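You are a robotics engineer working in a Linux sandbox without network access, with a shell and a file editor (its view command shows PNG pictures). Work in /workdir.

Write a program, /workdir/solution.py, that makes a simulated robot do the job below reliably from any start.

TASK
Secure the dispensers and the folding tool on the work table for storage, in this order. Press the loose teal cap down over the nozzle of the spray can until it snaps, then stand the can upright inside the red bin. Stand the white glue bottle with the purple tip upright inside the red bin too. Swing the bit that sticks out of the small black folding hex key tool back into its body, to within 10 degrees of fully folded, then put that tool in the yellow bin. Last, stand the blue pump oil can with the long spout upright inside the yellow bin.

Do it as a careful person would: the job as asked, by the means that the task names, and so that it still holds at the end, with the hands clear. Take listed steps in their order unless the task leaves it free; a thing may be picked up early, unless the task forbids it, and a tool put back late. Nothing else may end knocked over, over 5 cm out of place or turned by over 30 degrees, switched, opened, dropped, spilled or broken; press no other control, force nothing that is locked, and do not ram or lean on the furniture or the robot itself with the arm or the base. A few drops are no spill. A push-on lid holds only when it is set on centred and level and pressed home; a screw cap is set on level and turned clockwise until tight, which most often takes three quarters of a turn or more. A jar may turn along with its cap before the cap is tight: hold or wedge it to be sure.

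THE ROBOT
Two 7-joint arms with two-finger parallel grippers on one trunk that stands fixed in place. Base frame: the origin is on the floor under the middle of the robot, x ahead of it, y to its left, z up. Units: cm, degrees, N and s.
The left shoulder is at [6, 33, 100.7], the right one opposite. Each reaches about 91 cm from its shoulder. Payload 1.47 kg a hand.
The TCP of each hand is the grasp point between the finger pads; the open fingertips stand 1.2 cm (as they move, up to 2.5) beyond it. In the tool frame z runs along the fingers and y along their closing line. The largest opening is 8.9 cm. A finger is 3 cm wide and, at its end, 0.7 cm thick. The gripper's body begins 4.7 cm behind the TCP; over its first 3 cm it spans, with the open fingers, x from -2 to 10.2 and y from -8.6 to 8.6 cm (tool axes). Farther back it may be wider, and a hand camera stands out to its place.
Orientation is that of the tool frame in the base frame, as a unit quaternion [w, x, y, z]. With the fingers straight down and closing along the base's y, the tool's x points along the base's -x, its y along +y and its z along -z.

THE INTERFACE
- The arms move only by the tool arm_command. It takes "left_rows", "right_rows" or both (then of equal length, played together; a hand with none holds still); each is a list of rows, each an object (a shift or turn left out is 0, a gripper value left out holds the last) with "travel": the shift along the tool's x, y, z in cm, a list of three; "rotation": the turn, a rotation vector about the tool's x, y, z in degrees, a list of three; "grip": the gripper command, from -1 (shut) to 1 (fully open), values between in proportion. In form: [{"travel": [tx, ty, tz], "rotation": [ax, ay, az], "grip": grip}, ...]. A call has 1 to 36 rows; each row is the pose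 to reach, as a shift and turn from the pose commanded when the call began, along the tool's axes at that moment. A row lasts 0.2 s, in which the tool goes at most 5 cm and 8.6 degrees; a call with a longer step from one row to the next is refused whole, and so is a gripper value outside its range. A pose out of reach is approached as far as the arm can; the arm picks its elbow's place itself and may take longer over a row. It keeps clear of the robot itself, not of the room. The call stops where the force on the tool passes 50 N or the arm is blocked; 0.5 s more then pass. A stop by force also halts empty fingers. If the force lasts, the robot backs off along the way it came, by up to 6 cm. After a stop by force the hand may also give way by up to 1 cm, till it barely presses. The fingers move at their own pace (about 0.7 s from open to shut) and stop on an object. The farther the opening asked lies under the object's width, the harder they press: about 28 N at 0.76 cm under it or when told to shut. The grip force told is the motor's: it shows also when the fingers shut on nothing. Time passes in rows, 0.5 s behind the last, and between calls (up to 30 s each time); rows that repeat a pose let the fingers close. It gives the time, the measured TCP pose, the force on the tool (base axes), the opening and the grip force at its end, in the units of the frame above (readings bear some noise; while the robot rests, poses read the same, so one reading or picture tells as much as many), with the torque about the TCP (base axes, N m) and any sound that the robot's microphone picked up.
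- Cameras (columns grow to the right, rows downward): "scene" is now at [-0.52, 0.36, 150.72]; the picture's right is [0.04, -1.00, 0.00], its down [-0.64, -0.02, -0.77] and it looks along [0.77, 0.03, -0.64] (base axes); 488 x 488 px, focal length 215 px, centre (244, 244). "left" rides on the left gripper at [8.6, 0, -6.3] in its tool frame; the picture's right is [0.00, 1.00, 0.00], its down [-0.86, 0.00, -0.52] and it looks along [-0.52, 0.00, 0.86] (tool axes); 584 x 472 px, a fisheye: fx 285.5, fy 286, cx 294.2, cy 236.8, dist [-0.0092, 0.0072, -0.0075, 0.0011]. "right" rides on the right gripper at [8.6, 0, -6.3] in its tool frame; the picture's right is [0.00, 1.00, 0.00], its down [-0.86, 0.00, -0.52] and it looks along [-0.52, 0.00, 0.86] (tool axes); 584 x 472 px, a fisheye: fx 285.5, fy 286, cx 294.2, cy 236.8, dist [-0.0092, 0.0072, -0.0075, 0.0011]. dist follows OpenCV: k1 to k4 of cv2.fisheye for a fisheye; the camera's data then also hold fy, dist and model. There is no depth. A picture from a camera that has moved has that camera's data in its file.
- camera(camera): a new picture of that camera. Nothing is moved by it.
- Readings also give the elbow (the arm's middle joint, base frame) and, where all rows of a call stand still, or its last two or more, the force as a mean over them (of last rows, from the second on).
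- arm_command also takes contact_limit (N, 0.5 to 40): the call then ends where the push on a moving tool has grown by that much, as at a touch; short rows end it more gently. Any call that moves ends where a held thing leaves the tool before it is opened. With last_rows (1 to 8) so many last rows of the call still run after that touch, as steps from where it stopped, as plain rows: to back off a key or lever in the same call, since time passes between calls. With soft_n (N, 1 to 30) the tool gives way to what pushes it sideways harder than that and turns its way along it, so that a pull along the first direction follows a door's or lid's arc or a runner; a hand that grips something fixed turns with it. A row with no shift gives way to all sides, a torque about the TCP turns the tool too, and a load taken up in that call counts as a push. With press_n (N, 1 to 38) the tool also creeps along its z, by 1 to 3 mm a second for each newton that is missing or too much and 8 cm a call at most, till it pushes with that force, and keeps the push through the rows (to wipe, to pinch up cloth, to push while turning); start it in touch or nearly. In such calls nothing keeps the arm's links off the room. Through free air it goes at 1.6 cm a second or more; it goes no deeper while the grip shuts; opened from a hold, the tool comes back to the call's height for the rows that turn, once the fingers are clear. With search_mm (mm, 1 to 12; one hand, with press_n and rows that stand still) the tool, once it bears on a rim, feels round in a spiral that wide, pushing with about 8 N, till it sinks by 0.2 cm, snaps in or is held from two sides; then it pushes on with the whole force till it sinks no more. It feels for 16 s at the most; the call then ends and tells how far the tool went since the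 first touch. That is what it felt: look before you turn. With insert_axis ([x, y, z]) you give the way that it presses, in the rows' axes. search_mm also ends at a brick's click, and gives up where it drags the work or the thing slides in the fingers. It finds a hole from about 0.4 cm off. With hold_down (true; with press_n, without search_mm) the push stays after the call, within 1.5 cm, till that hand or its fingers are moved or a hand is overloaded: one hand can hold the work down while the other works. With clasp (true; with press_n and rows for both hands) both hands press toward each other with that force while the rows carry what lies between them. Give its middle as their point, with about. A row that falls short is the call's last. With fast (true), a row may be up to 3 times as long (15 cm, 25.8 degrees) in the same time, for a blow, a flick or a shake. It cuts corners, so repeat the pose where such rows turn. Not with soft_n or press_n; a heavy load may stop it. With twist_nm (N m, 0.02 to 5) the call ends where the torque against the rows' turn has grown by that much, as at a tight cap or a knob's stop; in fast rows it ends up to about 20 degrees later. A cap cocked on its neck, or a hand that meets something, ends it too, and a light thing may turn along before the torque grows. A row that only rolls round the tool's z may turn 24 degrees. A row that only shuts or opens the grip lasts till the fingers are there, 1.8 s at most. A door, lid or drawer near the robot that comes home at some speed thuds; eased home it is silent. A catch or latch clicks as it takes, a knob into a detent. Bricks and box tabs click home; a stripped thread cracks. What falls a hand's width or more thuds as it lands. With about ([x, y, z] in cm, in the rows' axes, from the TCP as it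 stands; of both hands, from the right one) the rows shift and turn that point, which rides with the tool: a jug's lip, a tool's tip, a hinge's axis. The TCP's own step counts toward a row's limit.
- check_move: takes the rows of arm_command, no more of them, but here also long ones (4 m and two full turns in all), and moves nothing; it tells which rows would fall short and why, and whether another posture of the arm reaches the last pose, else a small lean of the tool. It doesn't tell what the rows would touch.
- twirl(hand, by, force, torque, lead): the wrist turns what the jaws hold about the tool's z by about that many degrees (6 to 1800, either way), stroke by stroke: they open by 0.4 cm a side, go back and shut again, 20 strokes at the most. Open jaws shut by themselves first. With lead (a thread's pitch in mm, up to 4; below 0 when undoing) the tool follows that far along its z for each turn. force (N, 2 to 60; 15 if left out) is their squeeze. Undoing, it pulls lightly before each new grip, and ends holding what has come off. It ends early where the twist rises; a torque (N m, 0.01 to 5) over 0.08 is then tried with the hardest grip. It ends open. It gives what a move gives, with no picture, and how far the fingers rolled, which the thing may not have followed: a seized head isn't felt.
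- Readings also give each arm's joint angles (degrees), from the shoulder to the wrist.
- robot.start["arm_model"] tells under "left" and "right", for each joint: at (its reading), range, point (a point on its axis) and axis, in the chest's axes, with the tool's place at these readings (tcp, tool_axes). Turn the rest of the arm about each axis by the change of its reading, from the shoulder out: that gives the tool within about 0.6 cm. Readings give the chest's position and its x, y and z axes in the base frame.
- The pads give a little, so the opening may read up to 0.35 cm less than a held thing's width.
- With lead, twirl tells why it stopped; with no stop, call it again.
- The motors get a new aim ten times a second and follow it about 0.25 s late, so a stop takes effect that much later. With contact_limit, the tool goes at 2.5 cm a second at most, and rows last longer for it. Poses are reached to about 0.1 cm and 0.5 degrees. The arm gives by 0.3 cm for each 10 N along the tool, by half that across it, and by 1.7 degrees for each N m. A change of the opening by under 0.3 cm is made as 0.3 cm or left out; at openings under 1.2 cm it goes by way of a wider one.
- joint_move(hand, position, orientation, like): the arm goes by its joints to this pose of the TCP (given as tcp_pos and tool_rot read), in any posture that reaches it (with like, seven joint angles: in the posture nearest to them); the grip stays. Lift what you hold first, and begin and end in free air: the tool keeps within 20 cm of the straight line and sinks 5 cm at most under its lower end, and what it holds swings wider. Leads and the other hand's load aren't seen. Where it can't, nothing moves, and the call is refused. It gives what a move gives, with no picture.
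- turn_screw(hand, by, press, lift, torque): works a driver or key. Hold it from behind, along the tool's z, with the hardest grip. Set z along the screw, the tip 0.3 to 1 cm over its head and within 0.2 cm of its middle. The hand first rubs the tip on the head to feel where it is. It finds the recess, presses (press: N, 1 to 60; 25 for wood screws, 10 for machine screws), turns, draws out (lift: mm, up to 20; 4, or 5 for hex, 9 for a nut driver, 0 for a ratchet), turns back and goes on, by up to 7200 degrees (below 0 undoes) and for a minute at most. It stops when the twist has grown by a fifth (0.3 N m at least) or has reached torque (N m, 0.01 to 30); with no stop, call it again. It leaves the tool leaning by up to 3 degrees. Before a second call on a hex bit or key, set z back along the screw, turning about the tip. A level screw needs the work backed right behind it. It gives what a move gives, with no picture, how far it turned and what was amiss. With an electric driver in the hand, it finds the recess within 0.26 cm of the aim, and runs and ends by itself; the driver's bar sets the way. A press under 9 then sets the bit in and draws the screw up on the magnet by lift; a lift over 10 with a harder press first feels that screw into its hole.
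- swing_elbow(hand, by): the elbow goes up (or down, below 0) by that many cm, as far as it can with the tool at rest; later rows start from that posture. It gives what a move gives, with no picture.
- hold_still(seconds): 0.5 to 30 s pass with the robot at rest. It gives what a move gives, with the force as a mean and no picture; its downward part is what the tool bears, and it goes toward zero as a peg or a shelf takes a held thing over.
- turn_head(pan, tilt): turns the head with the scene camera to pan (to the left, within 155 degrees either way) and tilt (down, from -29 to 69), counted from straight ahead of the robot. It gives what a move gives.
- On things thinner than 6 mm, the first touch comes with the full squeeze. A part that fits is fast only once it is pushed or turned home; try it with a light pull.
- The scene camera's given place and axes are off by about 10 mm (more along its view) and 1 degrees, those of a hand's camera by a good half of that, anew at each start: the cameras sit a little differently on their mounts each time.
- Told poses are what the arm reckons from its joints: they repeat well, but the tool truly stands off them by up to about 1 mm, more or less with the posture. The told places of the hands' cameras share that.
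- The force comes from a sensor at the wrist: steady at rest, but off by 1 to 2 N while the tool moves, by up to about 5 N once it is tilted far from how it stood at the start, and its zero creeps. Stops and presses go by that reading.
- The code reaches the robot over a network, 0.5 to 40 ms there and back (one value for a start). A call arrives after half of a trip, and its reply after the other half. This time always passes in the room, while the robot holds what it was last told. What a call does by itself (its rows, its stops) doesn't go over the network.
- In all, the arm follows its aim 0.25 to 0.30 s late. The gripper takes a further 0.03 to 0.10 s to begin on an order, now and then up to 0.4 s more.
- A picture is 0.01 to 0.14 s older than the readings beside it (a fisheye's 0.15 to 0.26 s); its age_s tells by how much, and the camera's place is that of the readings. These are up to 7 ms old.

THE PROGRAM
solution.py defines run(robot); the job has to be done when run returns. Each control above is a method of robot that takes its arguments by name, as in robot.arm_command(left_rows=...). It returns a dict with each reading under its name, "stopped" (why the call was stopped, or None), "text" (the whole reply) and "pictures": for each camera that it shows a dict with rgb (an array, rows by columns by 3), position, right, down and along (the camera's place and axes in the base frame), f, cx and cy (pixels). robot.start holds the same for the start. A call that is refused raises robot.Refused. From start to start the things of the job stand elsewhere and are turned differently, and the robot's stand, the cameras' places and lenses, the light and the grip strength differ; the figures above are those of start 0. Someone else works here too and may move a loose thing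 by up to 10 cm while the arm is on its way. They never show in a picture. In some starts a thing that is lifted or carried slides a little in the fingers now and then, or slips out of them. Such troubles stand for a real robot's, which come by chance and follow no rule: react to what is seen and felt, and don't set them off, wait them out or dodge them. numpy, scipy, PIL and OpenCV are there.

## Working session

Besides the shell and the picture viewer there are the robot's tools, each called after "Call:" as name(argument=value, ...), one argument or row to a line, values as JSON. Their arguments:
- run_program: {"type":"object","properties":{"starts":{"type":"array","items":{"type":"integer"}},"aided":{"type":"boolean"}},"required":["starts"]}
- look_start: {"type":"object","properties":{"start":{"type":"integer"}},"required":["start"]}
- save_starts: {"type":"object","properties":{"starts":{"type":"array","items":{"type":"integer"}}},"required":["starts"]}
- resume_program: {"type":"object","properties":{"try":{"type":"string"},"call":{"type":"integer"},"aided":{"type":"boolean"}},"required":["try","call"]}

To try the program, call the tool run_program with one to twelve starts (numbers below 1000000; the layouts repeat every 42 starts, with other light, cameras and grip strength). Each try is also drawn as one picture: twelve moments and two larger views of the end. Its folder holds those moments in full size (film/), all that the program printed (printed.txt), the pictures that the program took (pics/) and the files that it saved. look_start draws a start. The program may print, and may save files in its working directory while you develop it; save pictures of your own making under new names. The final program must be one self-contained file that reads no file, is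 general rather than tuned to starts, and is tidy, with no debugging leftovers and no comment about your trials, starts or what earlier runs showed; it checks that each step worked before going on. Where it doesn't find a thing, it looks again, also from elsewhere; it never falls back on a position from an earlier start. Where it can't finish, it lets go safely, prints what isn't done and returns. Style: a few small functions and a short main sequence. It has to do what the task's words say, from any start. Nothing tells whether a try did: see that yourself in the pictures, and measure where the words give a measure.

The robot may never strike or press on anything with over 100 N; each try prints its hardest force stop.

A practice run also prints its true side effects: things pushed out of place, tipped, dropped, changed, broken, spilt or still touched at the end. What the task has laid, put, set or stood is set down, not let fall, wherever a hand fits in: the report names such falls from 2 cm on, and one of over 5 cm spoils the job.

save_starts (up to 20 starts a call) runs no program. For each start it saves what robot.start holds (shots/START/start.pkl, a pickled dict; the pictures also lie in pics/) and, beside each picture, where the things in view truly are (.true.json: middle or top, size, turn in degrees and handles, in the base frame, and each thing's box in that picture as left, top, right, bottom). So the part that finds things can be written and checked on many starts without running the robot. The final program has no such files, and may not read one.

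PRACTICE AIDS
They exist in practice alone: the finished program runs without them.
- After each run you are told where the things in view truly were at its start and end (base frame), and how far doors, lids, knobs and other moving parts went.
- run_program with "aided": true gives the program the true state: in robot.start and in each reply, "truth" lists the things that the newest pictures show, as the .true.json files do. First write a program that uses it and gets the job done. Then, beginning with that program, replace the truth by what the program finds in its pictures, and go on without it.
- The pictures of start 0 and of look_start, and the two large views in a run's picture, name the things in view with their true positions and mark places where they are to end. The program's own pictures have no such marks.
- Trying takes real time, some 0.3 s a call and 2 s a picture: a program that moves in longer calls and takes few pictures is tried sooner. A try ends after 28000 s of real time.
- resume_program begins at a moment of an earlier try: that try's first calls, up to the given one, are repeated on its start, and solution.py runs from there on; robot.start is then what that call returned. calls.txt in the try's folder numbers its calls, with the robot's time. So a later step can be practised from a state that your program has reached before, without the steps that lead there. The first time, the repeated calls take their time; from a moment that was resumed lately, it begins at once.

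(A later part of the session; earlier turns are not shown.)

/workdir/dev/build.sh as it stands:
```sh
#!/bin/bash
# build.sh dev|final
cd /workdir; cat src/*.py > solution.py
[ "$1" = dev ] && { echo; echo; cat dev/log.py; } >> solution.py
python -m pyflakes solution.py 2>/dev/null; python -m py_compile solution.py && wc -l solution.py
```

```bash
cd /workdir && grep -v -E 'see (yellow|tool on|fallen)|  hold' runs/050_start114/log.txt | cut -c1-170
```

```text
[12 433s]   see tool n2 q 0.81 [50.65 29.53 71.5 ] face 0.54/0.51 yaw -75 tilt 0 bit 0.01 keys 0.28 tbit -0.0 moved 0.1 err [-0.05  0.13] 177.7 ttilt 179
[12 433s] plan tool folding left grasp [8] gap 0.6 (1s)
[17 442s]   see tool n1 q 0.61 [50.65 29.3  71.5 ] face 1.05/0.73 yaw -74 tilt 0 bit 0.03 keys 0.47 tbit -0.0 moved 0.2 err [-0.05 -0.1 ] 179.4 ttilt 179
[24 458s]   see tool n1 q 0.62 [50.54 29.17 71.5 ] face 0.88/0.42 yaw -74 tilt 0 bit 0.00 keys 0.38 tbit -0.0 moved 0.4 err [-0.16 -0.23] 178.9 ttilt 179
[27 473s] drag left pull [-6.77 -1.77] tilt 15 (0s)
[27 473s] grab raised Lost('something is in the way to the tool')
[27 473s] pick raised Lost('something is in the way to the tool')
[39 485s]   see tool n2 q 0.85 [44.06 27.93 71.5 ] face 0.60/0.54 yaw -73 tilt 0 bit 0.02 keys 0.33 tbit -0.0 moved 0.3 err [-0.24  0.23] -179.8 ttilt 179
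[39 485s] plan tool folding left grasp [8] gap 1.0 (0s)
[44 494s]   see tool n1 q 0.64 [44.16 28.09 71.5 ] face 0.84/0.83 yaw -73 tilt 0 bit 0.03 keys 0.46 tbit -0.0 moved 0.2 err [-0.14  0.39] 179.8 ttilt 179
[46 499s] grab l [43.37 30.13 74.66] w 4.13 F [-0.4  0.1  0.2] q [  -6   12    1  147   67   32 -139] (0s)
[47 500s] pick l [43.37 30.11 77.33] w 4.13 F [-0.7  0.  -1.4] q [  -6    7    0  149   61   34 -133] (0s)
[47 500s]   way tool rows 10 high 7 top 15 x 19/21/21 m 10
[48 504s] carry l [45.48 17.25 77.45] w 4.13 F [-0.6 -0.1 -1.6] q [   5   11   11  144   70   25 -124] (0s)
[49 505s]   way tool rows 9 high 5 top 12 x 21/21/21 m 13
[50 507s] carry l [45.01 18.61 82.9 ] w 4.13 F [-0.6 -0.1 -1.5] q [ -13   15    4  145   88   68 -159] (0s)
[52 517s]   sweep at [45.63 16.37 83.71] pitch 40 yaw 105
[59 539s] fold True bit -0.0 keys [0.2, 3.1, -0.0, -0.0, 2.8] depth [np.float64(1.93)] (0s)
[59 539s] put_home False (1s)
[59 539s]   way tool rows 9 high 3 top 11 x 21/21/21 m 14
[60 543s] carry l [45.39 17.12 77.33] w 4.13 F [-0.5  0.  -1.4] q [   6   11   11  144   70   25 -123] (0s)
[61 546s]   let_go tool w 4.13 z 0.0 at [45.4  17.21]
[63 549s] set_down True l [45.35 17.3  98.5 ] w 5.12 F [-0.3  0.   0.1] q [  2 -19   8 138  38  53 -87] (0s)
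[63 549s] put_aside  (1s)
[75 561s]   see tool n2 q 0.86 [46.02 14.97 71.5 ] face 0.59/0.58 yaw -76 tilt 0 bit 0.02 keys 0.32 tbit -0.0 moved 0.0 err [-0.08  0.27] 179.3 ttilt 179
[75 561s] plan tool homes left grasp [4] gap 2.6 (3s)
[80 572s]   see tool n1 q 0.64 [46.07 14.5  71.5 ] face 0.90/0.72 yaw -75 tilt 0 bit 0.02 keys 0.36 tbit -0.0 moved 0.5 err [-0.03 -0.2 ] -179.9 ttilt 179
[82 577s] grab l [45.84 15.61 74.33] w 4.13 F [-0.6  0.2  0.3] q [ 23  19   0 136   0  25 128] (0s)
[83 578s] pick l [45.83 15.68 77.05] w 4.13 F [-0.5 -0.1 -1.2] q [ 23  14   0 136   0  30 128] (0s)
[83 578s] carry l [45.83 15.68 77.05] w 4.13 F [-0.5 -0.1 -1.2] q [ 23  14   0 136   0  30 128] (0s)
[85 580s]   way tool rows 16 high 14 top 16 x 20/20/7 m 4
[86 584s] carry l [31.76 54.45 89.92] w 4.13 F [-0.5 -0.2 -1.1] q [ -5 -25 -34 149 -17  53  56] (0s)
[88 585s]   way tool rows 6 high 5 top 16 x 7/7/7 m 4
[89 587s] carry l [32.07 54.5  77.52] w 4.13 F [-0.6  0.2 -1.5] q [  1  -1 -41 156  -1  25  43] (0s)
[90 590s]   let_go tool w 4.13 z 0.44 at [31.96 54.42]
[92 593s] set_down True l [32.02 54.45 98.45] w 5.12 F [-0.6 -0.1  0.3] q [ -4 -32 -30 139 -17  69  58] (0s)
[92 593s] put_home True (1s)
[104 606s]   see tool n2 q 0.80 [31.76 53.84 71.9 ] face 0.57/0.46 yaw -98 tilt 0 bit 0.01 keys 0.32 tbit -0.0 moved 0.2 err [-0.14  0.34] -179.9 ttilt 179
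[117 618s]   see oil can n2 q 0.75 [ 59.62 -52.63  71.51] face 0.80/0.08 yaw -1 tilt 4 moved 0.5 err [ 0.22 -0.58] -1.7 ttilt 6
[117 618s] plan oil can homes NONE (1s)
[117 618s] plan oil can onward_spots right grasp [0] gap 3.0 (4s)
[122 632s]   see oil can n1 q 0.64 [ 59.37 -52.69  71.5 ] face 0.79/0.17 yaw -1 tilt 3 moved 0.3 err [-0.03 -0.64] -1.5 ttilt 6
[124 637s] grab r [ 57.33 -51.92  86.89] w 1.68 F [0.2 0.8 0.7] q [-19  18   0 111  -2  47 -18] (0s)
[125 638s] pick r [ 57.25 -51.95  89.64] w 1.68 F [ 0.1 -0.2 -3.3] q [-19  16   0 109  -2  52 -18] (0s)
[125 638s]   way oil can rows 29 high 21 top 21 x 35/35/18 m 14
[126 645s] carry r [41.45 15.05 89.66] w 0.88 F [ 0.2 -0.1 -2.8] q [ 26  32  35  91 -20  63  66] (0s)
[127 647s]   let_go oil can w 0.88 z 0.77 at [41.42 15.  ]
[129 650s] set_down True r [41.36 15.01 98.4 ] w 2.24 F [ 0.1 -0.1 -0.2] q [ 27  29  36  81 -17  76  64] (0s)
[129 650s] put_aside  (1s)
[142 662s]   see oil can n2 q 0.69 [41.74 14.72 71.51] face 0.70/0.07 yaw 0 tilt 2 moved 1.4 err [-0.56  0.02] 0.2 ttilt 0
[142 662s] plan oil can homes left grasp [3] gap 3.0 (3s)
[147 676s]   see oil can n1 q 0.54 [42.34 14.86 71.5 ] face 0.59/0.00 yaw -2 tilt 1 moved 0.6 err [0.04 0.16] -2.1 ttilt 0
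[149 681s] grab l [40.69 14.7  87.08] w 0.88 F [-1.  -0.7  1.1] q [  30   -5   -2  139    1   48 -154] (0s)
[150 682s] pick l [40.68 14.82 89.83] w 0.88 F [-0.2  0.  -3.3] q [  30   -8   -2  138    1   52 -153] (0s)
[150 682s] carry l [40.68 14.82 89.83] w 0.88 F [-0.2  0.  -3.3] q [  30   -8   -2  138    1   52 -153] (0s)
[152 684s]   way oil can rows 52 high 23 top 16 x 17/17/15 m 10
[154 696s] carry l [38.31 51.85 90.19] w 0.88 F [-0.4  0.2 -3.3] q [-42 -14  11 142   3  51 103] (0s)
[155 698s]   let_go oil can w 0.88 z 0.41 at [38.34 51.98]
[157 701s] set_down True l [ 38.31  51.92 102.97] w 2.27 F [0.1 0.4 0.4] q [-41 -21   9 127   3  73 102] (0s)
[157 701s] put_home True (1s)
[163 708s]   see oil can n2 q 0.44 [39.27 50.66 71.9 ] face 0.84/0.36 yaw -43 tilt 1 moved 0.2 err [-0.22 -0.22] 1.0 ttilt 0
[164 714s] real 622
```

```bash
cd /workdir && dev/build.sh dev
```

```text
1832 solution.py
```

Call:
run_program(
  starts=[134,140,141,142,143,144,145,146,147,148],
  aided=true,
)

```text
start 134: the program ran to its end; ended at 435 s after 276 calls; force stops 0; side effects: none; picture: runs/051_start134/film.png
truly, at the start (base frame, cm): contact cleaner can middle [59.8, 9.8, 79.6], turned -176.0 degrees; parts bin top [65.1, -12.9, 71.9], turned -88.0 degrees; glue bottle middle [68.3, -27.4, 80.2], turned 155.0 degrees; folding hex key tool middle [69.6, 14.6, 72.6], turned 166.0 degrees; parts bin middle [67.4, 42.2, 77.7], turned -149.0 degrees; oil can middle [64.3, -56.5, 80.8], turned -104.0 degrees; parts bin middle [65.1, -12.9, 77.7], turned -88.0 degrees; lid middle [62.0, 23.0, 73.8], turned 90.0 degrees; spare nozzle wheel middle [72.5, -9.1, 72.4], turned -88.0 degrees; spare nozzle wheel middle [73.4, -14.6, 72.4], turned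 -88.0 degrees
truly, at the end (base frame, cm): contact cleaner can middle [59.1, -13.3, 80.0], turned -174.0 degrees; glue bottle middle [66.7, -12.9, 80.6], turned 167.0 degrees; fold-out cross-head bit middle [64.7, 46.2, 73.1], turned to 0.1 degrees (shut 0.0, open 180.0); folding hex key tool middle [65.2, 47.4, 73.0], turned 166.0 degrees; parts bin middle [67.4, 42.2, 77.7], turned -149.0 degrees; oil can middle [67.8, 41.2, 81.2], turned -23.0 degrees; parts bin top [67.4, 42.2, 71.9], turned -149.0 degrees; grey fan plug middle [60.0, -72.5, 93.0], turned 180.0 degrees; lid middle [59.1, -13.3, 87.2], turned 92.0 degrees
truly, parts that move: fold-out cross-head bit turns from 0 (shut) to 180 (open) degrees: 178 at the start, -0 to 178 on the way, 0.1 at the end; six millimetre hex key turns from 0 (shut) to 180 (open) degrees: 0 at the start, 0 to 0.1 on the way, 0.1 at the end; five millimetre hex key turns from 0 (shut) to 180 (open) degrees: 0 at the start, 0 to 0.1 on the way, 0.1 at the end; three millimetre hex key turns from 0 (shut) to 180 (open) degrees: 0 at the start, 0 to 0.1 on the way, 0.1 at the end; two millimetre hex key turns from 0 (shut) to 180 (open) degrees: 0 at the start, 0 to 0.1 on the way, 0.1 at the end; four millimetre hex key turns from 0 (shut) to 180 (open) degrees: 0 at the start, 0 to 0.1 on the way, 0.1 at the end; hand vacuum switch turns from -11 (shut) to 11 (open) degrees: -11 at the start, -11 to -11 on the way, -11 at the end; fan rotor turns from 0 (shut) to 360 (open) degrees: -0 at the start, -0 to -0 on the way, -0 at the end

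start 140: the program ran to its end; ended at 897 s after 586 calls; force stops 0; side effects: none; picture: runs/051_start140/film.png
truly, at the start (base frame, cm): contact cleaner can middle [66.9, 20.7, 79.6], turned -5.0 degrees; parts bin top [61.2, -8.8, 71.9], turned 117.0 degrees; glue bottle middle [60.5, -27.3, 80.2], turned -165.0 degrees; folding hex key tool middle [72.3, 10.3, 72.6], turned 10.0 degrees; parts bin middle [65.9, 43.9, 77.7], turned 16.0 degrees; oil can middle [78.6, -57.7, 80.8], turned 66.0 degrees; lid middle [57.0, 23.0, 73.8], turned 90.0 degrees; parts bin middle [61.2, -8.8, 77.7], turned 117.0 degrees
truly, at the end (base frame, cm): contact cleaner can middle [68.2, -8.2, 80.0], turned -6.0 degrees; parts bin top [62.3, -10.6, 71.9], turned 112.0 degrees; glue bottle middle [60.7, -11.4, 80.6], turned 171.0 degrees; folding hex key tool middle [68.1, 39.7, 73.0], turned 151.0 degrees; parts bin middle [65.9, 43.9, 77.7], turned 16.0 degrees; oil can middle [63.2, 10.2, 80.8], turned -1.0 degrees; grey fan plug middle [55.0, -72.5, 93.0], turned 180.0 degrees
truly, parts that move: fold-out cross-head bit turns from 0 (shut) to 180 (open) degrees: 178 at the start, -0 to 178 on the way, 0.1 at the end; five millimetre hex key turns from 0 (shut) to 180 (open) degrees: 0 at the start, 0 to 0.1 on the way, 0.1 at the end; six millimetre hex key turns from 0 (shut) to 180 (open) degrees: 0 at the start, 0 to 0.1 on the way, 0.1 at the end; four millimetre hex key turns from 0 (shut) to 180 (open) degrees: 0 at the start, 0 to 0.1 on the way, 0.1 at the end; two millimetre hex key turns from 0 (shut) to 180 (open) degrees: 0 at the start, 0 to 0.1 on the way, 0.1 at the end; fan rotor turns from 0 (shut) to 360 (open) degrees: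 -0 at the start, -0 to -0 on the way, -0 at the end; hand vacuum switch turns from -11 (shut) to 11 (open) degrees: -11 at the start, -11 to -11 on the way, -11 at the end; three millimetre hex key turns from 0 (shut) to 180 (open) degrees: 0 at the start, 0 to 0.1 on the way, 0.1 at the end
Stopped: the oil can could not be put in the yellow bin. Not done: standing the oil can in the yellow bin

start 141: the program ran to its end; ended at 433 s after 277 calls; force stops 0; side effects: none; picture: runs/051_start141/film.png
truly, at the start (base frame, cm): contact cleaner can middle [63.1, 11.1, 79.6], turned -97.0 degrees; parts bin top [59.9, -6.3, 71.9], turned 120.0 degrees; glue bottle middle [53.6, -30.0, 80.2], turned 25.0 degrees; folding hex key tool middle [71.8, 16.3, 72.6], turned -29.0 degrees; parts bin middle [64.0, 45.8, 77.7], turned 5.0 degrees; oil can middle [65.4, -57.4, 80.8], turned -73.0 degrees; lid middle [57.0, 23.0, 73.8], turned 90.0 degrees; parts bin middle [59.9, -6.3, 77.7], turned 120.0 degrees; spare nozzle wheel middle [55.2, -13.1, 72.4], turned 120.0 degrees
truly, at the end (base frame, cm): contact cleaner can middle [65.4, -3.3, 80.0], turned -96.0 degrees; parts bin top [59.9, -6.3, 71.9], turned 120.0 degrees; glue bottle middle [58.4, -7.4, 80.6], turned 60.0 degrees; fold-out cross-head bit middle [65.0, 41.6, 73.1], turned to 0.1 degrees (shut 0.0, open 180.0); folding hex key tool middle [66.3, 41.5, 73.0], turned 95.0 degrees; parts bin middle [64.0, 45.8, 77.7], turned 5.0 degrees; oil can middle [61.6, 47.0, 81.2], turned 47.0 degrees; grey fan plug middle [55.0, -72.5, 93.0], turned -180.0 degrees
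truly, parts that move: fold-out cross-head bit turns from 0 (shut) to 180 (open) degrees: 178 at the start, -0 to 178 on the way, 0.1 at the end; six millimetre hex key turns from 0 (shut) to 180 (open) degrees: 0 at the start, 0 to 0.1 on the way, 0.1 at the end; four millimetre hex key turns from 0 (shut) to 180 (open) degrees: 0 at the start, 0 to 0.1 on the way, 0.1 at the end; five millimetre hex key turns from 0 (shut) to 180 (open) degrees: 0 at the start, 0 to 0.1 on the way, 0.1 at the end; fan rotor turns from 0 (shut) to 360 (open) degrees: -0 at the start, -0 to -0 on the way, -0 at the end; hand vacuum switch turns from -11 (shut) to 11 (open) degrees: -11 at the start, -11 to -11 on the way, -11 at the end; three millimetre hex key turns from 0 (shut) to 180 (open) degrees: 0 at the start, 0 to 0.1 on the way, 0.1 at the end; two millimetre hex key turns from 0 (shut) to 180 (open) degrees: 0 at the start, 0 to 0.1 on the way, 0.1 at the end

start 142: the program ran to its end; ended at 419 s after 270 calls; force stops 0; side effects: none; picture: runs/051_start142/film.png
truly, at the start (base frame, cm): contact cleaner can middle [59.1, 4.4, 79.6], turned 139.0 degrees; glue bottle middle [53.6, -31.6, 80.2], turned 175.0 degrees; folding hex key tool middle [68.4, 12.7, 72.6], turned 2.0 degrees; parts bin middle [60.3, 42.3, 77.7], turned 76.0 degrees; oil can middle [53.0, -56.0, 80.8], turned -167.0 degrees; parts bin top [60.3, 42.3, 71.9], turned 76.0 degrees; lid middle [52.0, 18.0, 73.8], turned 90.0 degrees; parts bin middle [58.0, -15.0, 77.7], turned 180.0 degrees
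truly, at the end (base frame, cm): contact cleaner can middle [57.8, -8.6, 80.0], turned 135.0 degrees; glue bottle middle [58.1, -17.3, 80.6], turned 179.0 degrees; fold-out cross-head bit middle [64.8, 41.7, 73.1], turned to 0.1 degrees (shut 0.0, open 180.0); folding hex key tool middle [65.3, 43.0, 73.0], turned 166.0 degrees; parts bin middle [60.3, 42.3, 77.7], turned 76.0 degrees; oil can middle [59.5, 44.6, 81.2], turned -146.0 degrees; parts bin top [60.3, 42.3, 71.9], turned 76.0 degrees; grey fan plug middle [50.0, -77.5, 93.0], turned 180.0 degrees
truly, parts that move: fold-out cross-head bit turns from 0 (shut) to 180 (open) degrees: 178 at the start, -0 to 178 on the way, 0.1 at the end; five millimetre hex key turns from 0 (shut) to 180 (open) degrees: 0 at the start, 0 to 0.1 on the way, 0.1 at the end; six millimetre hex key turns from 0 (shut) to 180 (open) degrees: 0 at the start, 0 to 0.1 on the way, 0.1 at the end; four millimetre hex key turns from 0 (shut) to 180 (open) degrees: 0 at the start, 0 to 0.1 on the way, 0.1 at the end; hand vacuum switch turns from -11 (shut) to 11 (open) degrees: -11 at the start, -11 to -11 on the way, -11 at the end; fan rotor turns from 0 (shut) to 360 (open) degrees: -0 at the start, -0 to -0 on the way, -0 at the end; three millimetre hex key turns from 0 (shut) to 180 (open) degrees: 0 at the start, 0 to 0.1 on the way, 0.1 at the end; two millimetre hex key turns from 0 (shut) to 180 (open) degrees: 0 at the start, 0 to 0.1 on the way, 0.1 at the end

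start 143: the program ran to its end; ended at 465 s after 309 calls; force stops 0; side effects: none; picture: runs/051_start143/film.png
truly, at the start (base frame, cm): contact cleaner can middle [42.6, 27.3, 79.6], turned -135.0 degrees; parts bin top [33.4, 1.5, 71.9], turned 5.0 degrees; glue bottle middle [34.8, -26.3, 80.2], turned -48.0 degrees; folding hex key tool middle [69.6, 20.5, 72.6], turned -32.0 degrees; parts bin middle [36.4, 48.7, 77.7], turned 4.0 degrees; oil can middle [41.4, -43.9, 80.8], turned 161.0 degrees; parts bin top [36.4, 48.7, 71.9], turned 4.0 degrees; parts bin middle [33.4, 1.5, 77.7], turned 5.0 degrees; lid middle [32.0, 28.0, 73.8], turned 90.0 degrees; spare nozzle wheel middle [34.7, 9.9, 72.4], turned 5.0 degrees; spare nozzle wheel middle [29.3, 8.7, 72.4], turned 5.0 degrees; hand vacuum cord middle [57.6, -7.5, 72.1]; silver hand vacuum middle [68.4, -9.3, 79.7], turned 85.0 degrees
truly, at the end (base frame, cm): contact cleaner can middle [34.0, -4.9, 80.0], turned -139.0 degrees; parts bin top [33.4, 1.5, 71.9], turned 5.0 degrees; glue bottle middle [35.4, 3.8, 80.6], turned 3.0 degrees; fold-out cross-head bit middle [36.8, 43.3, 73.1], turned to 0.1 degrees (shut 0.0, open 180.0); folding hex key tool middle [35.9, 44.3, 73.0], turned -130.0 degrees; parts bin middle [36.4, 48.7, 77.7], turned 4.0 degrees; oil can middle [39.6, 49.9, 81.2], turned 130.0 degrees; parts bin top [36.4, 48.7, 71.9], turned 4.0 degrees; grey fan plug middle [30.0, -67.5, 93.0], turned -180.0 degrees; six millimetre hex key middle [33.9, 45.2, 73.0], turned to 0.1 degrees (shut 0.0, open 180.0); five millimetre hex key middle [34.5, 45.9, 73.0], turned to 0.1 degrees (shut 0.0, open 180.0); four millimetre hex key middle [34.9,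 46.4, 73.0], turned to 0.1 degrees (shut 0.0, open 180.0); fan cord middle [50.8, -54.2, 74.9]; lid middle [34.0, -4.9, 87.2], turned 65.0 degrees
truly, parts that move: fold-out cross-head bit turns from 0 (shut) to 180 (open) degrees: 178 at the start, -0 to 178 on the way, 0.1 at the end; four millimetre hex key turns from 0 (shut) to 180 (open) degrees: 0 at the start, 0 to 0.1 on the way, 0.1 at the end; five millimetre hex key turns from 0 (shut) to 180 (open) degrees: 0 at the start, 0 to 0.1 on the way, 0.1 at the end; six millimetre hex key turns from 0 (shut) to 180 (open) degrees: 0 at the start, 0 to 0.1 on the way, 0.1 at the end; hand vacuum switch turns from -11 (shut) to 11 (open) degrees: -11 at the start, -11 to -11 on the way, -11 at the end; dust cup release button slides from 0 (shut) to 3 (open) mm: -0 at the start, -0 to -0 on the way, -0 at the end; fan rotor turns from 0 (shut) to 360 (open) degrees: -0 at the start, -0 to -0 on the way, -0 at the end; two millimetre hex key turns from 0 (shut) to 180 (open) degrees: 0 at the start, 0 to 0.1 on the way, 0.1 at the end

start 144: the program ran to its end; ended at 429 s after 271 calls; force stops 0; side effects: none; picture: runs/051_start144/film.png
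truly, at the start (base frame, cm): contact cleaner can middle [52.7, 24.0, 79.6], turned 59.0 degrees; parts bin top [45.2, -1.7, 71.9], turned -168.0 degrees; glue bottle middle [37.9, -28.2, 80.2], turned -151.0 degrees; folding hex key tool middle [59.0, 11.6, 72.6], turned -2.0 degrees; parts bin middle [52.6, 49.5, 77.7], turned 168.0 degrees; oil can middle [64.8, -48.2, 80.8], turned 177.0 degrees; parts bin top [52.6, 49.5, 71.9], turned 168.0 degrees; parts bin middle [45.2, -1.7, 77.7], turned -168.0 degrees; lid middle [42.0, 28.0, 73.8], turned 90.0 degrees; spare nozzle wheel middle [45.0, -10.1, 72.4], turned -168.0 degrees; spare nozzle wheel middle [50.2, -8.3, 72.4], turned -168.0 degrees
truly, at the end (base frame, cm): contact cleaner can middle [43.9, 4.3, 80.0], turned 52.0 degrees; parts bin top [45.2, -1.7, 71.9], turned -168.0 degrees; glue bottle middle [43.6, -4.4, 80.6], turned -123.0 degrees; fold-out cross-head bit middle [53.5, 53.9, 73.1], turned to 0.1 degrees (shut 0.0, open 180.0); folding hex key tool middle [53.0, 55.2, 73.0], turned -146.0 degrees; parts bin middle [52.6, 49.5, 77.7], turned 168.0 degrees; oil can middle [53.5, 43.0, 81.2], turned 127.0 degrees; grey fan plug middle [40.0, -67.5, 93.0], turned -180.0 degrees; three millimetre hex key middle [53.3, 52.9, 73.1], turned to 0.1 degrees (shut 0.0, open 180.0); six millimetre hex key middle [51.3, 56.6, 73.0], turned to 0.1 degrees (shut 0.0, open 180.0); five millimetre hex key middle [52.1, 57.1, 73.0], turned to 0.1 degrees (shut 0.0, open 180.0); two millimetre hex key middle [54.9, 53.9, 73.1], turned to 0.1 degrees (shut 0.0, open 180.0)
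truly, parts that move: fold-out cross-head bit turns from 0 (shut) to 180 (open) degrees: 178 at the start, -0 to 178 on the way, 0.1 at the end; four millimetre hex key turns from 0 (shut) to 180 (open) degrees: 0 at the start, 0 to 0.1 on the way, 0.1 at the end; five millimetre hex key turns from 0 (shut) to 180 (open) degrees: 0 at the start, 0 to 0.1 on the way, 0.1 at the end; six millimetre hex key turns from 0 (shut) to 180 (open) degrees: 0 at the start, 0 to 0.1 on the way, 0.1 at the end; hand vacuum switch turns from -11 (shut) to 11 (open) degrees: -11 at the start, -11 to -11 on the way, -11 at the end; fan rotor turns from 0 (shut) to 360 (open) degrees: -0 at the start, -0 to -0 on the way, -0 at the end; three millimetre hex key turns from 0 (shut) to 180 (open) degrees: 0 at the start, 0 to 0.1 on the way, 0.1 at the end; two millimetre hex key turns from 0 (shut) to 180 (open) degrees: 0 at the start, 0 to 0.1 on the way, 0.1 at the end

start 145: the program ran to its end; ended at 418 s after 281 calls; force stops 0; side effects: none; picture: runs/051_start145/film.png
truly, at the start (base frame, cm): contact cleaner can middle [47.8, 18.7, 79.6], turned 33.0 degrees; parts bin top [53.0, 0.0, 71.9], turned 180.0 degrees; glue bottle middle [52.0, -18.1, 80.2], turned 98.0 degrees; folding hex key tool middle [59.9, 24.3, 72.6], turned -62.0 degrees; parts bin middle [48.4, 51.1, 77.7], turned 0.0 degrees; oil can middle [68.2, -44.8, 80.8], turned 1.0 degrees; parts bin top [48.4, 51.1, 71.9], turned 0.0 degrees; lid middle [47.0, 33.0, 73.8], turned 90.0 degrees; parts bin middle [53.0, 0.0, 77.7], turned 180.0 degrees; six millimetre hex key middle [58.3, 22.8, 72.7], turned to 0.0 degrees (shut 0.0, open 180.0); spare nozzle wheel middle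 [51.0, -8.2, 72.4], turned 180.0 degrees
truly, at the end (base frame, cm): contact cleaner can middle [52.9, 6.2, 80.0], turned 34.0 degrees; parts bin top [53.0, 0.0, 71.9], turned 180.0 degrees; glue bottle middle [52.9, -1.8, 80.6], turned 91.0 degrees; fold-out cross-head bit middle [48.9, 46.8, 73.1], turned to 0.1 degrees (shut 0.0, open 180.0); folding hex key tool middle [50.2, 46.6, 73.0], turned 90.0 degrees; parts bin middle [48.4, 51.1, 77.7], turned 0.0 degrees; oil can middle [46.7, 52.1, 81.2], turned 54.0 degrees; grey fan plug middle [45.0, -62.5, 93.0], turned 180.0 degrees; three millimetre hex key middle [48.1, 47.6, 73.1], turned to 0.1 degrees (shut 0.0, open 180.0); four millimetre hex key middle [52.3, 45.7, 73.0], turned to 0.1 degrees (shut 0.0, open 180.0); five millimetre hex key middle [52.3, 46.3, 73.0], turned to 0.1 degrees (shut 0.0, open 180.0); six millimetre hex key middle [52.3, 47.2, 73.0], turned to 0.1 degrees (shut 0.0, open 180.0)
truly, parts that move: six millimetre hex key turns from 0 (shut) to 180 (open) degrees: 0 at the start, 0 to 0.1 on the way, 0.1 at the end; fold-out cross-head bit turns from 0 (shut) to 180 (open) degrees: 178 at the start, -0 to 178 on the way, 0.1 at the end; five millimetre hex key turns from 0 (shut) to 180 (open) degrees: 0 at the start, 0 to 0.1 on the way, 0.1 at the end; four millimetre hex key turns from 0 (shut) to 180 (open) degrees: 0 at the start, 0 to 0.1 on the way, 0.1 at the end; fan rotor turns from 0 (shut) to 360 (open) degrees: -0 at the start, -0 to -0 on the way, -0 at the end; two millimetre hex key turns from 0 (shut) to 180 (open) degrees: 0 at the start, 0 to 0.1 on the way, 0.1 at the end; three millimetre hex key turns from 0 (shut) to 180 (open) degrees: 0 at the start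, 0 to 0.1 on the way, 0.1 at the end; hand vacuum switch turns from -11 (shut) to 11 (open) degrees: -11 at the start, -11 to -11 on the way, -11 at the end

start 146: the program ran to its end; ended at 432 s after 279 calls; force stops 0; side effects: none; picture: runs/051_start146/film.png
truly, at the start (base frame, cm): contact cleaner can middle [67.6, 25.0, 79.6], turned -8.0 degrees; parts bin top [55.6, -4.8, 71.9], turned 30.0 degrees; glue bottle middle [47.4, -26.0, 80.2], turned -115.0 degrees; folding hex key tool middle [66.0, 15.0, 72.6], turned 90.0 degrees; parts bin middle [61.2, 46.4, 77.7], turned 85.0 degrees; oil can middle [51.0, -47.1, 80.8], turned -78.0 degrees; parts bin top [61.2, 46.4, 71.9], turned 85.0 degrees; parts bin middle [55.6, -4.8, 77.7], turned 30.0 degrees; spare nozzle wheel middle [53.3, 3.3, 72.4], turned 30.0 degrees; lid middle [52.0, 28.0, 73.8], turned 90.0 degrees
truly, at the end (base frame, cm): contact cleaner can middle [58.8, -10.4, 80.0], turned -8.0 degrees; glue bottle middle [53.1, -4.4, 80.6], turned -105.0 degrees; fold-out cross-head bit middle [65.6, 46.4, 73.1], turned to 0.1 degrees (shut 0.0, open 180.0); folding hex key tool middle [65.9, 47.8, 73.0], turned 175.0 degrees; parts bin middle [61.2, 46.4, 77.7], turned 85.0 degrees; oil can middle [54.7, 44.8, 81.2], turned 43.0 degrees; parts bin top [61.2, 46.4, 71.9], turned 85.0 degrees; grey fan plug middle [50.0, -67.5, 93.0], turned 180.0 degrees
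truly, parts that move: fold-out cross-head bit turns from 0 (shut) to 180 (open) degrees: 178 at the start, -0 to 178 on the way, 0.1 at the end; five millimetre hex key turns from 0 (shut) to 180 (open) degrees: 0 at the start, 0 to 0.1 on the way, 0.1 at the end; six millimetre hex key turns from 0 (shut) to 180 (open) degrees: 0 at the start, 0 to 0.1 on the way, 0.1 at the end; hand vacuum switch turns from -11 (shut) to 11 (open) degrees: -11 at the start, -11 to -11 on the way, -11 at the end; fan rotor turns from 0 (shut) to 360 (open) degrees: -0 at the start, -0 to -0 on the way, -0 at the end; four millimetre hex key turns from 0 (shut) to 180 (open) degrees: 0 at the start, 0 to 0.1 on the way, 0.1 at the end; two millimetre hex key turns from 0 (shut) to 180 (open) degrees: 0 at the start, 0 to 0.1 on the way, 0.1 at the end; three millimetre hex key turns from 0 (shut) to 180 (open) degrees: 0 at the start, 0 to 0.1 on the way, 0.1 at the end

start 147: the program ran to its end; ended at 486 s after 324 calls; force stops 0; side effects: none; picture: runs/051_start147/film.png
truly, at the start (base frame, cm): contact cleaner can middle [73.2, 19.0, 79.6], turned -3.0 degrees; glue bottle middle [72.4, -32.3, 80.2], turned 163.0 degrees; fold-out cross-head bit middle [67.7, 14.4, 72.5], turned to 178.0 degrees (shut 0.0, open 180.0); folding hex key tool middle [69.2, 9.3, 72.6], turned 19.0 degrees; parts bin middle [67.7, 46.4, 77.7], turned -178.0 degrees; oil can middle [75.3, -51.0, 80.8], turned 74.0 degrees; parts bin middle [68.2, -14.6, 77.7], turned -16.0 degrees
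truly, at the end (base frame, cm): contact cleaner can middle [66.6, -20.5, 80.0], turned 7.0 degrees; glue bottle middle [68.6, -13.2, 80.6], turned 148.0 degrees; fold-out cross-head bit middle [67.8, 51.5, 73.1], turned to 0.1 degrees (shut 0.0, open 180.0); folding hex key tool middle [68.8, 52.4, 73.0], turned 137.0 degrees; parts bin middle [67.7, 46.4, 77.7], turned -178.0 degrees; oil can middle [66.2, 39.6, 81.2], turned 56.0 degrees; grey fan plug middle [60.0, -72.5, 93.0], turned 180.0 degrees; lid middle [66.6, -20.5, 87.2], turned 102.0 degrees
truly, parts that move: fold-out cross-head bit turns from 0 (shut) to 180 (open) degrees: 178 at the start, -0 to 178 on the way, 0.1 at the end; five millimetre hex key turns from 0 (shut) to 180 (open) degrees: 0 at the start, 0 to 0.1 on the way, 0.1 at the end; six millimetre hex key turns from 0 (shut) to 180 (open) degrees: 0 at the start, 0 to 0.1 on the way, 0.1 at the end; four millimetre hex key turns from 0 (shut) to 180 (open) degrees: 0 at the start, 0 to 0.1 on the way, 0.1 at the end; three millimetre hex key turns from 0 (shut) to 180 (open) degrees: 0 at the start, 0 to 0.1 on the way, 0.1 at the end; two millimetre hex key turns from 0 (shut) to 180 (open) degrees: 0 at the start, 0 to 0.1 on the way, 0.1 at the end; hand vacuum switch turns from -11 (shut) to 11 (open) degrees: -11 at the start, -11 to -11 on the way, -11 at the end; fan rotor turns from 0 (shut) to 360 (open) degrees: -0 at the start, -0 to -0 on the way, -0 at the end

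start 148: the program ran to its end; ended at 431 s after 271 calls; force stops 0; side effects: none; picture: runs/051_start148/film.png
truly, at the start (base frame, cm): contact cleaner can middle [60.3, 5.7, 79.6], turned -74.0 degrees; parts bin top [61.9, -9.4, 71.9], turned -90.0 degrees; glue bottle middle [72.3, -32.3, 80.2], turned 11.0 degrees; folding hex key tool middle [70.2, 28.1, 72.6], turned -83.0 degrees; parts bin middle [62.5, 46.5, 77.7], turned 68.0 degrees; oil can middle [61.6, -48.0, 80.8], turned 8.0 degrees; lid middle [57.0, 23.0, 73.8], turned 90.0 degrees; parts bin middle [61.9, -9.4, 77.7], turned -90.0 degrees
truly, at the end (base frame, cm): contact cleaner can middle [55.6, -9.4, 80.0], turned -74.0 degrees; glue bottle middle [63.5, -9.4, 80.6], turned 20.0 degrees; fold-out cross-head bit middle [67.1, 45.8, 73.1], turned to 0.1 degrees (shut 0.0, open 180.0); folding hex key tool middle [67.8, 46.9, 73.0], turned 158.0 degrees; parts bin middle [62.5, 46.5, 77.7], turned 68.0 degrees; oil can middle [55.9, 46.9, 81.2], turned 26.0 degrees; parts bin top [62.5, 46.5, 71.9], turned 68.0 degrees; grey fan plug middle [55.0, -72.5, 93.0], turned -180.0 degrees
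truly, parts that move: fold-out cross-head bit turns from 0 (shut) to 180 (open) degrees: 180 at the start, -0 to 180 on the way, 0.1 at the end; six millimetre hex key turns from 0 (shut) to 180 (open) degrees: 0 at the start, 0 to 0.1 on the way, 0.1 at the end; five millimetre hex key turns from 0 (shut) to 180 (open) degrees: 0 at the start, 0 to 0.1 on the way, 0.1 at the end; fan rotor turns from 0 (shut) to 360 (open) degrees: -0 at the start, -0 to -0 on the way, -0 at the end; hand vacuum switch turns from -11 (shut) to 11 (open) degrees: -11 at the start, -11 to -11 on the way, -11 at the end; four millimetre hex key turns from 0 (shut) to 180 (open) degrees: 0 at the start, 0 to 0.1 on the way, 0.1 at the end; two millimetre hex key turns from 0 (shut) to 180 (open) degrees: 0 at the start, 0 to 0.1 on the way, 0.1 at the end; three millimetre hex key turns from 0 (shut) to 180 (open) degrees: 0 at the start, 0 to 0.1 on the way, 0.1 at the end
```

```bash
cd /workdir && wc -l src/*.py && cat runs/051_start140/log.txt | tail -80
```

```text
  121 src/a_head.py
  384 src/b_view.py
   24 src/c_hand.py
   63 src/d_arm.py
   91 src/e_rig.py
  250 src/f_plan.py
  193 src/g_bench.py
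  589 src/h_job.py
 1715 total
[443 646s]   see fallen oil can n2 q 0.73 lean 0 ttilt 0 err [-0.06  0.02 -0.06]
[443 646s] plan oil can homes NONE (0s)
[443 646s] plan oil can onward_spots right grasp [2] gap 3.0 (1s)
[448 656s]   see oil can n1 q 0.72 [ 78.45 -56.42  71.63] face 0.10/0.03 yaw 37 tilt 1 moved 0.1 err [-0.03  0.09] 5.7 ttilt 0
[450 661s] grab raised Lost('something is in the way to the oil can')
[450 661s] pick raised Lost('something is in the way to the oil can')
[457 668s]   see yellow bin n2 q 0.86 [65.99 43.86 71.63] face 0.66/0.00 yaw -74 tilt 0 moved 0.1 err [ 0.09 -0.04] -0.2 ttilt 0
[464 677s]   see oil can n2 q 0.80 [ 78.31 -56.55  71.63] face 0.85/0.05 yaw 29 tilt 0 moved 0.1 err [-0.05  0.09] 0.6 ttilt 0
[464 677s]   see fallen oil can n2 q 0.76 lean 0 ttilt 0 err [-0.05  0.05 -0.07]
[464 677s] plan oil can homes NONE (0s)
[464 677s] plan oil can onward_spots right grasp [1] gap 3.0 (1s)
[469 688s]   see oil can n1 q 0.65 [ 78.4  -56.56  71.63] face 0.10/0.03 yaw 30 tilt 0 moved 0.1 err [0.04 0.08] 1.7 ttilt 0
[471 691s] grab raised Lost('something is in the way to the oil can')
[471 691s] pick raised Lost('something is in the way to the oil can')
[478 699s]   see yellow bin n2 q 0.84 [65.98 43.8  71.63] face 0.66/0.00 yaw -74 tilt 0 moved 0.1 err [ 0.08 -0.1 ] -0.2 ttilt 0
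[485 707s]   see oil can n2 q 0.77 [ 78.2  -56.58  71.63] face 0.86/0.06 yaw 27 tilt 0 moved 0.1 err [-0.09  0.11] -0.1 ttilt 0
[485 707s]   see fallen oil can n2 q 0.79 lean 0 ttilt 0 err [-0.04  0.08  0.  ]
[485 707s] plan oil can homes NONE (0s)
[485 707s] plan oil can onward_spots right grasp [1] gap 3.0 (1s)
[490 718s]   see oil can n1 q 0.78 [ 78.34 -56.6   71.63] face 0.24/0.07 yaw 31 tilt 1 moved 0.1 err [0.06 0.09] 4.5 ttilt 0
[492 722s] grab r [ 76.83 -57.17  87.44] w 0.87 F [-0.9 -0.3  1.4] q [-22  57   2  49  10  62 -44] (0s)
[492 722s]   hold oil can r w 0.87 F [-0.9 -0.3  1.4] z 0.01
[493 723s]   hold oil can r w 0.87 F [ 0.2 -0.4 -2.6] z 2.79
[493 723s] pick r [ 76.7  -57.15  90.22] w 0.87 F [ 0.2 -0.4 -2.6] q [-22  57   1  46   9  67 -44] (0s)
[493 723s]   way oil can rows 29 high 23 top 21 x 28/28/17 m 5
[494 730s]   hold oil can r w 0.87 F [-0.2 -0.4 -2.1] z 2.97
[494 730s] carry r [65.77  8.2  90.4 ] w 0.87 F [-0.2 -0.4 -2.1] q [30 44  8 68 -8 53  9] (0s)
[495 733s]   hold oil can r w 0.87 F [ 0.  -0.6 -1.4] z 0.55
[495 733s]   let_go oil can w 0.87 z 0.54 at [65.71  8.24]
[497 735s] set_down True r [65.69  8.2  98.6 ] w 2.23 F [-0.2 -0.6  1. ] q [30 43  8 57 -8 65  8] (0s)
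[497 735s] put_aside  (1s)
[504 743s]   see yellow bin n2 q 0.87 [65.98 43.83 71.63] face 0.67/0.00 yaw -74 tilt 0 moved 0.0 err [ 0.08 -0.07] -0.3 ttilt 0
[510 748s]   see oil can n2 q 0.75 [66.13  8.62 71.63] face 0.88/0.07 yaw 31 tilt 1 moved 1.1 err [-0.09  0.07] 0.6 ttilt 0
[510 748s]   see fallen oil can n2 q 0.76 lean 1 ttilt 0 err [-0.05 -0.05  0.3 ]
[510 748s] plan oil can homes left grasp [3] gap 2.0 (2s)
[515 762s]   see oil can n1 q 0.58 [67.17  9.66 71.66] face 0.71/0.00 yaw 28 tilt 5 moved 1.5 err [0.96 1.11] -1.8 ttilt 0
[517 767s] grab l [64.86  7.74 87.16] w 0.87 F [-1.   0.5 -0.2] q [  22   39    2   78   -1   64 -125] (0s)
[517 767s]   hold oil can l w 0.87 F [-1.   0.5 -0.2] z 0.03
[518 768s]   hold oil can l w 0.87 F [-0.4  0.2 -4.3] z 2.74
[518 768s] pick l [64.88  7.8  89.87] w 0.87 F [-0.4  0.2 -4.3] q [  22   38    2   74   -1   69 -126] (0s)
[518 768s]   hold oil can l w 0.87 F [-0.4  0.2 -4.3] z 2.74
[518 768s] carry l [64.88  7.8  89.87] w 0.87 F [-0.4  0.2 -4.3] q [  22   38    2   74   -1   69 -126] (0s)
[520 769s]   see yellow bin n1 q 0.80 [65.88 44.08 71.63] face 1.00/0.00 yaw -74 tilt 0 moved 0.3 err [-0.02  0.18] 0.2 ttilt 0
[520 769s]   way oil can rows 22 high 19 top 16 x 16/16/14 m 25
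[521 773s]   !! arm_command stopped in row 13 (left hand): the held thing left the tool; 
[521 773s]   hold oil can l w 0.0 F [-0.5  0.2 -0.4] z 15.75
[522 774s]   let_go oil can w 0.0 z 15.7 at [63.96 26.97]
[524 776s] carry raised Lost('the oil can is not in the fingers')
[524 776s] set_down raised Lost('the oil can is not in the fingers')
[524 776s] put_home raised Lost('the oil can is not in the fingers')
[530 782s]   see yellow bin n2 q 0.84 [65.98 43.79 71.63] face 0.66/0.00 yaw -74 tilt 0 moved 0.0 err [ 0.08 -0.11] -0.3 ttilt 0
[536 786s]   see oil can n2 q 0.32 [63.34 10.41 71.63] face 0.20/0.00 yaw -20 tilt 9 moved 17.8 err [4.68 3.63] 30.2 ttilt 91
[536 786s]   see fallen oil can n2 q 0.71 lean 90 ttilt 91 err [0.12 0.15 0.16]
[542 797s]   see oil can n4 q 0.23 [62.81 10.56 71.63] face 0.22/0.00 yaw -50 tilt 0 moved 3.9 err [4.15 3.78] 0.0 ttilt 91
[542 797s]   see fallen oil can n4 q 0.71 lean 91 ttilt 91 err [0.12 0.13 0.13]
[542 797s] plan_righting oil can left w 0.9 tilts [25. 30. 69.] slope -0 m 9 (4s)
[547 820s] grab l [53.46  4.23 76.46] w 1.25 F [-0.6  0.9 -0.4] q [ 39  28  -6 121 -47  19  88] (0s)
[549 824s]   !! arm_command stopped in row 8 (left hand): the held thing left the tool;  
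[549 824s]   let_go oil can w 0.99 z 0.6 at [55.33  4.83]
[552 828s] stand_up  (0s)
[558 834s]   see yellow bin n2 q 0.83 [65.98 43.8  71.63] face 0.67/0.00 yaw -74 tilt 0 moved 0.0 err [ 0.08 -0.1 ] -0.3 ttilt 0
[564 838s]   see oil can n2 q 0.43 [62.93  9.43 71.65] face 0.33/0.00 yaw -29 tilt 6 moved 4.9 err [4.81 3.98] 22.3 ttilt 91
[564 838s]   see fallen oil can n2 q 0.67 lean 90 ttilt 91 err [0.07 0.13 0.08]
[570 849s]   see oil can n4 q 0.24 [62.19  9.54 71.63] face 0.23/0.00 yaw -52 tilt 4 moved 3.7 err [4.06 4.09] -0.8 ttilt 91
[570 849s]   see fallen oil can n4 q 0.68 lean 90 ttilt 91 err [0.09 0.15 0.1 ]
[570 849s] plan_righting oil can right w 0.9 tilts [22. 45. 74.] slope -0 m 14 (5s)
[576 876s] grab r [51.25  2.94 76.82] w 1.13 F [0.2 1.2 0.6] q [ 44  31  -4 115 -36  23  78] (0s)
[582 891s]   let_go oil can w 0.99 z -0.22 at [62.7  11.15]
[585 895s] stand_up  (0s)
Traceback (most recent call last):
  File "solution.py", line 1711, in run
    step(bench)
    ~~~~^^^^^^^
  File "solution.py", line 1708, in <lambda>
    ('standing the oil can in the yellow bin', lambda bench: stow(bench, 'oil can'))]
                                                             ~~~~^^^^^^^^^^^^^^^^^^
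  File "solution.py", line 1679, in stow
    raise Trouble(f'the {name} could not be put in the {TARGETS[name]}')
<run_path>.Trouble: the oil can could not be put in the yellow bin
[586 897s] real 1567
```

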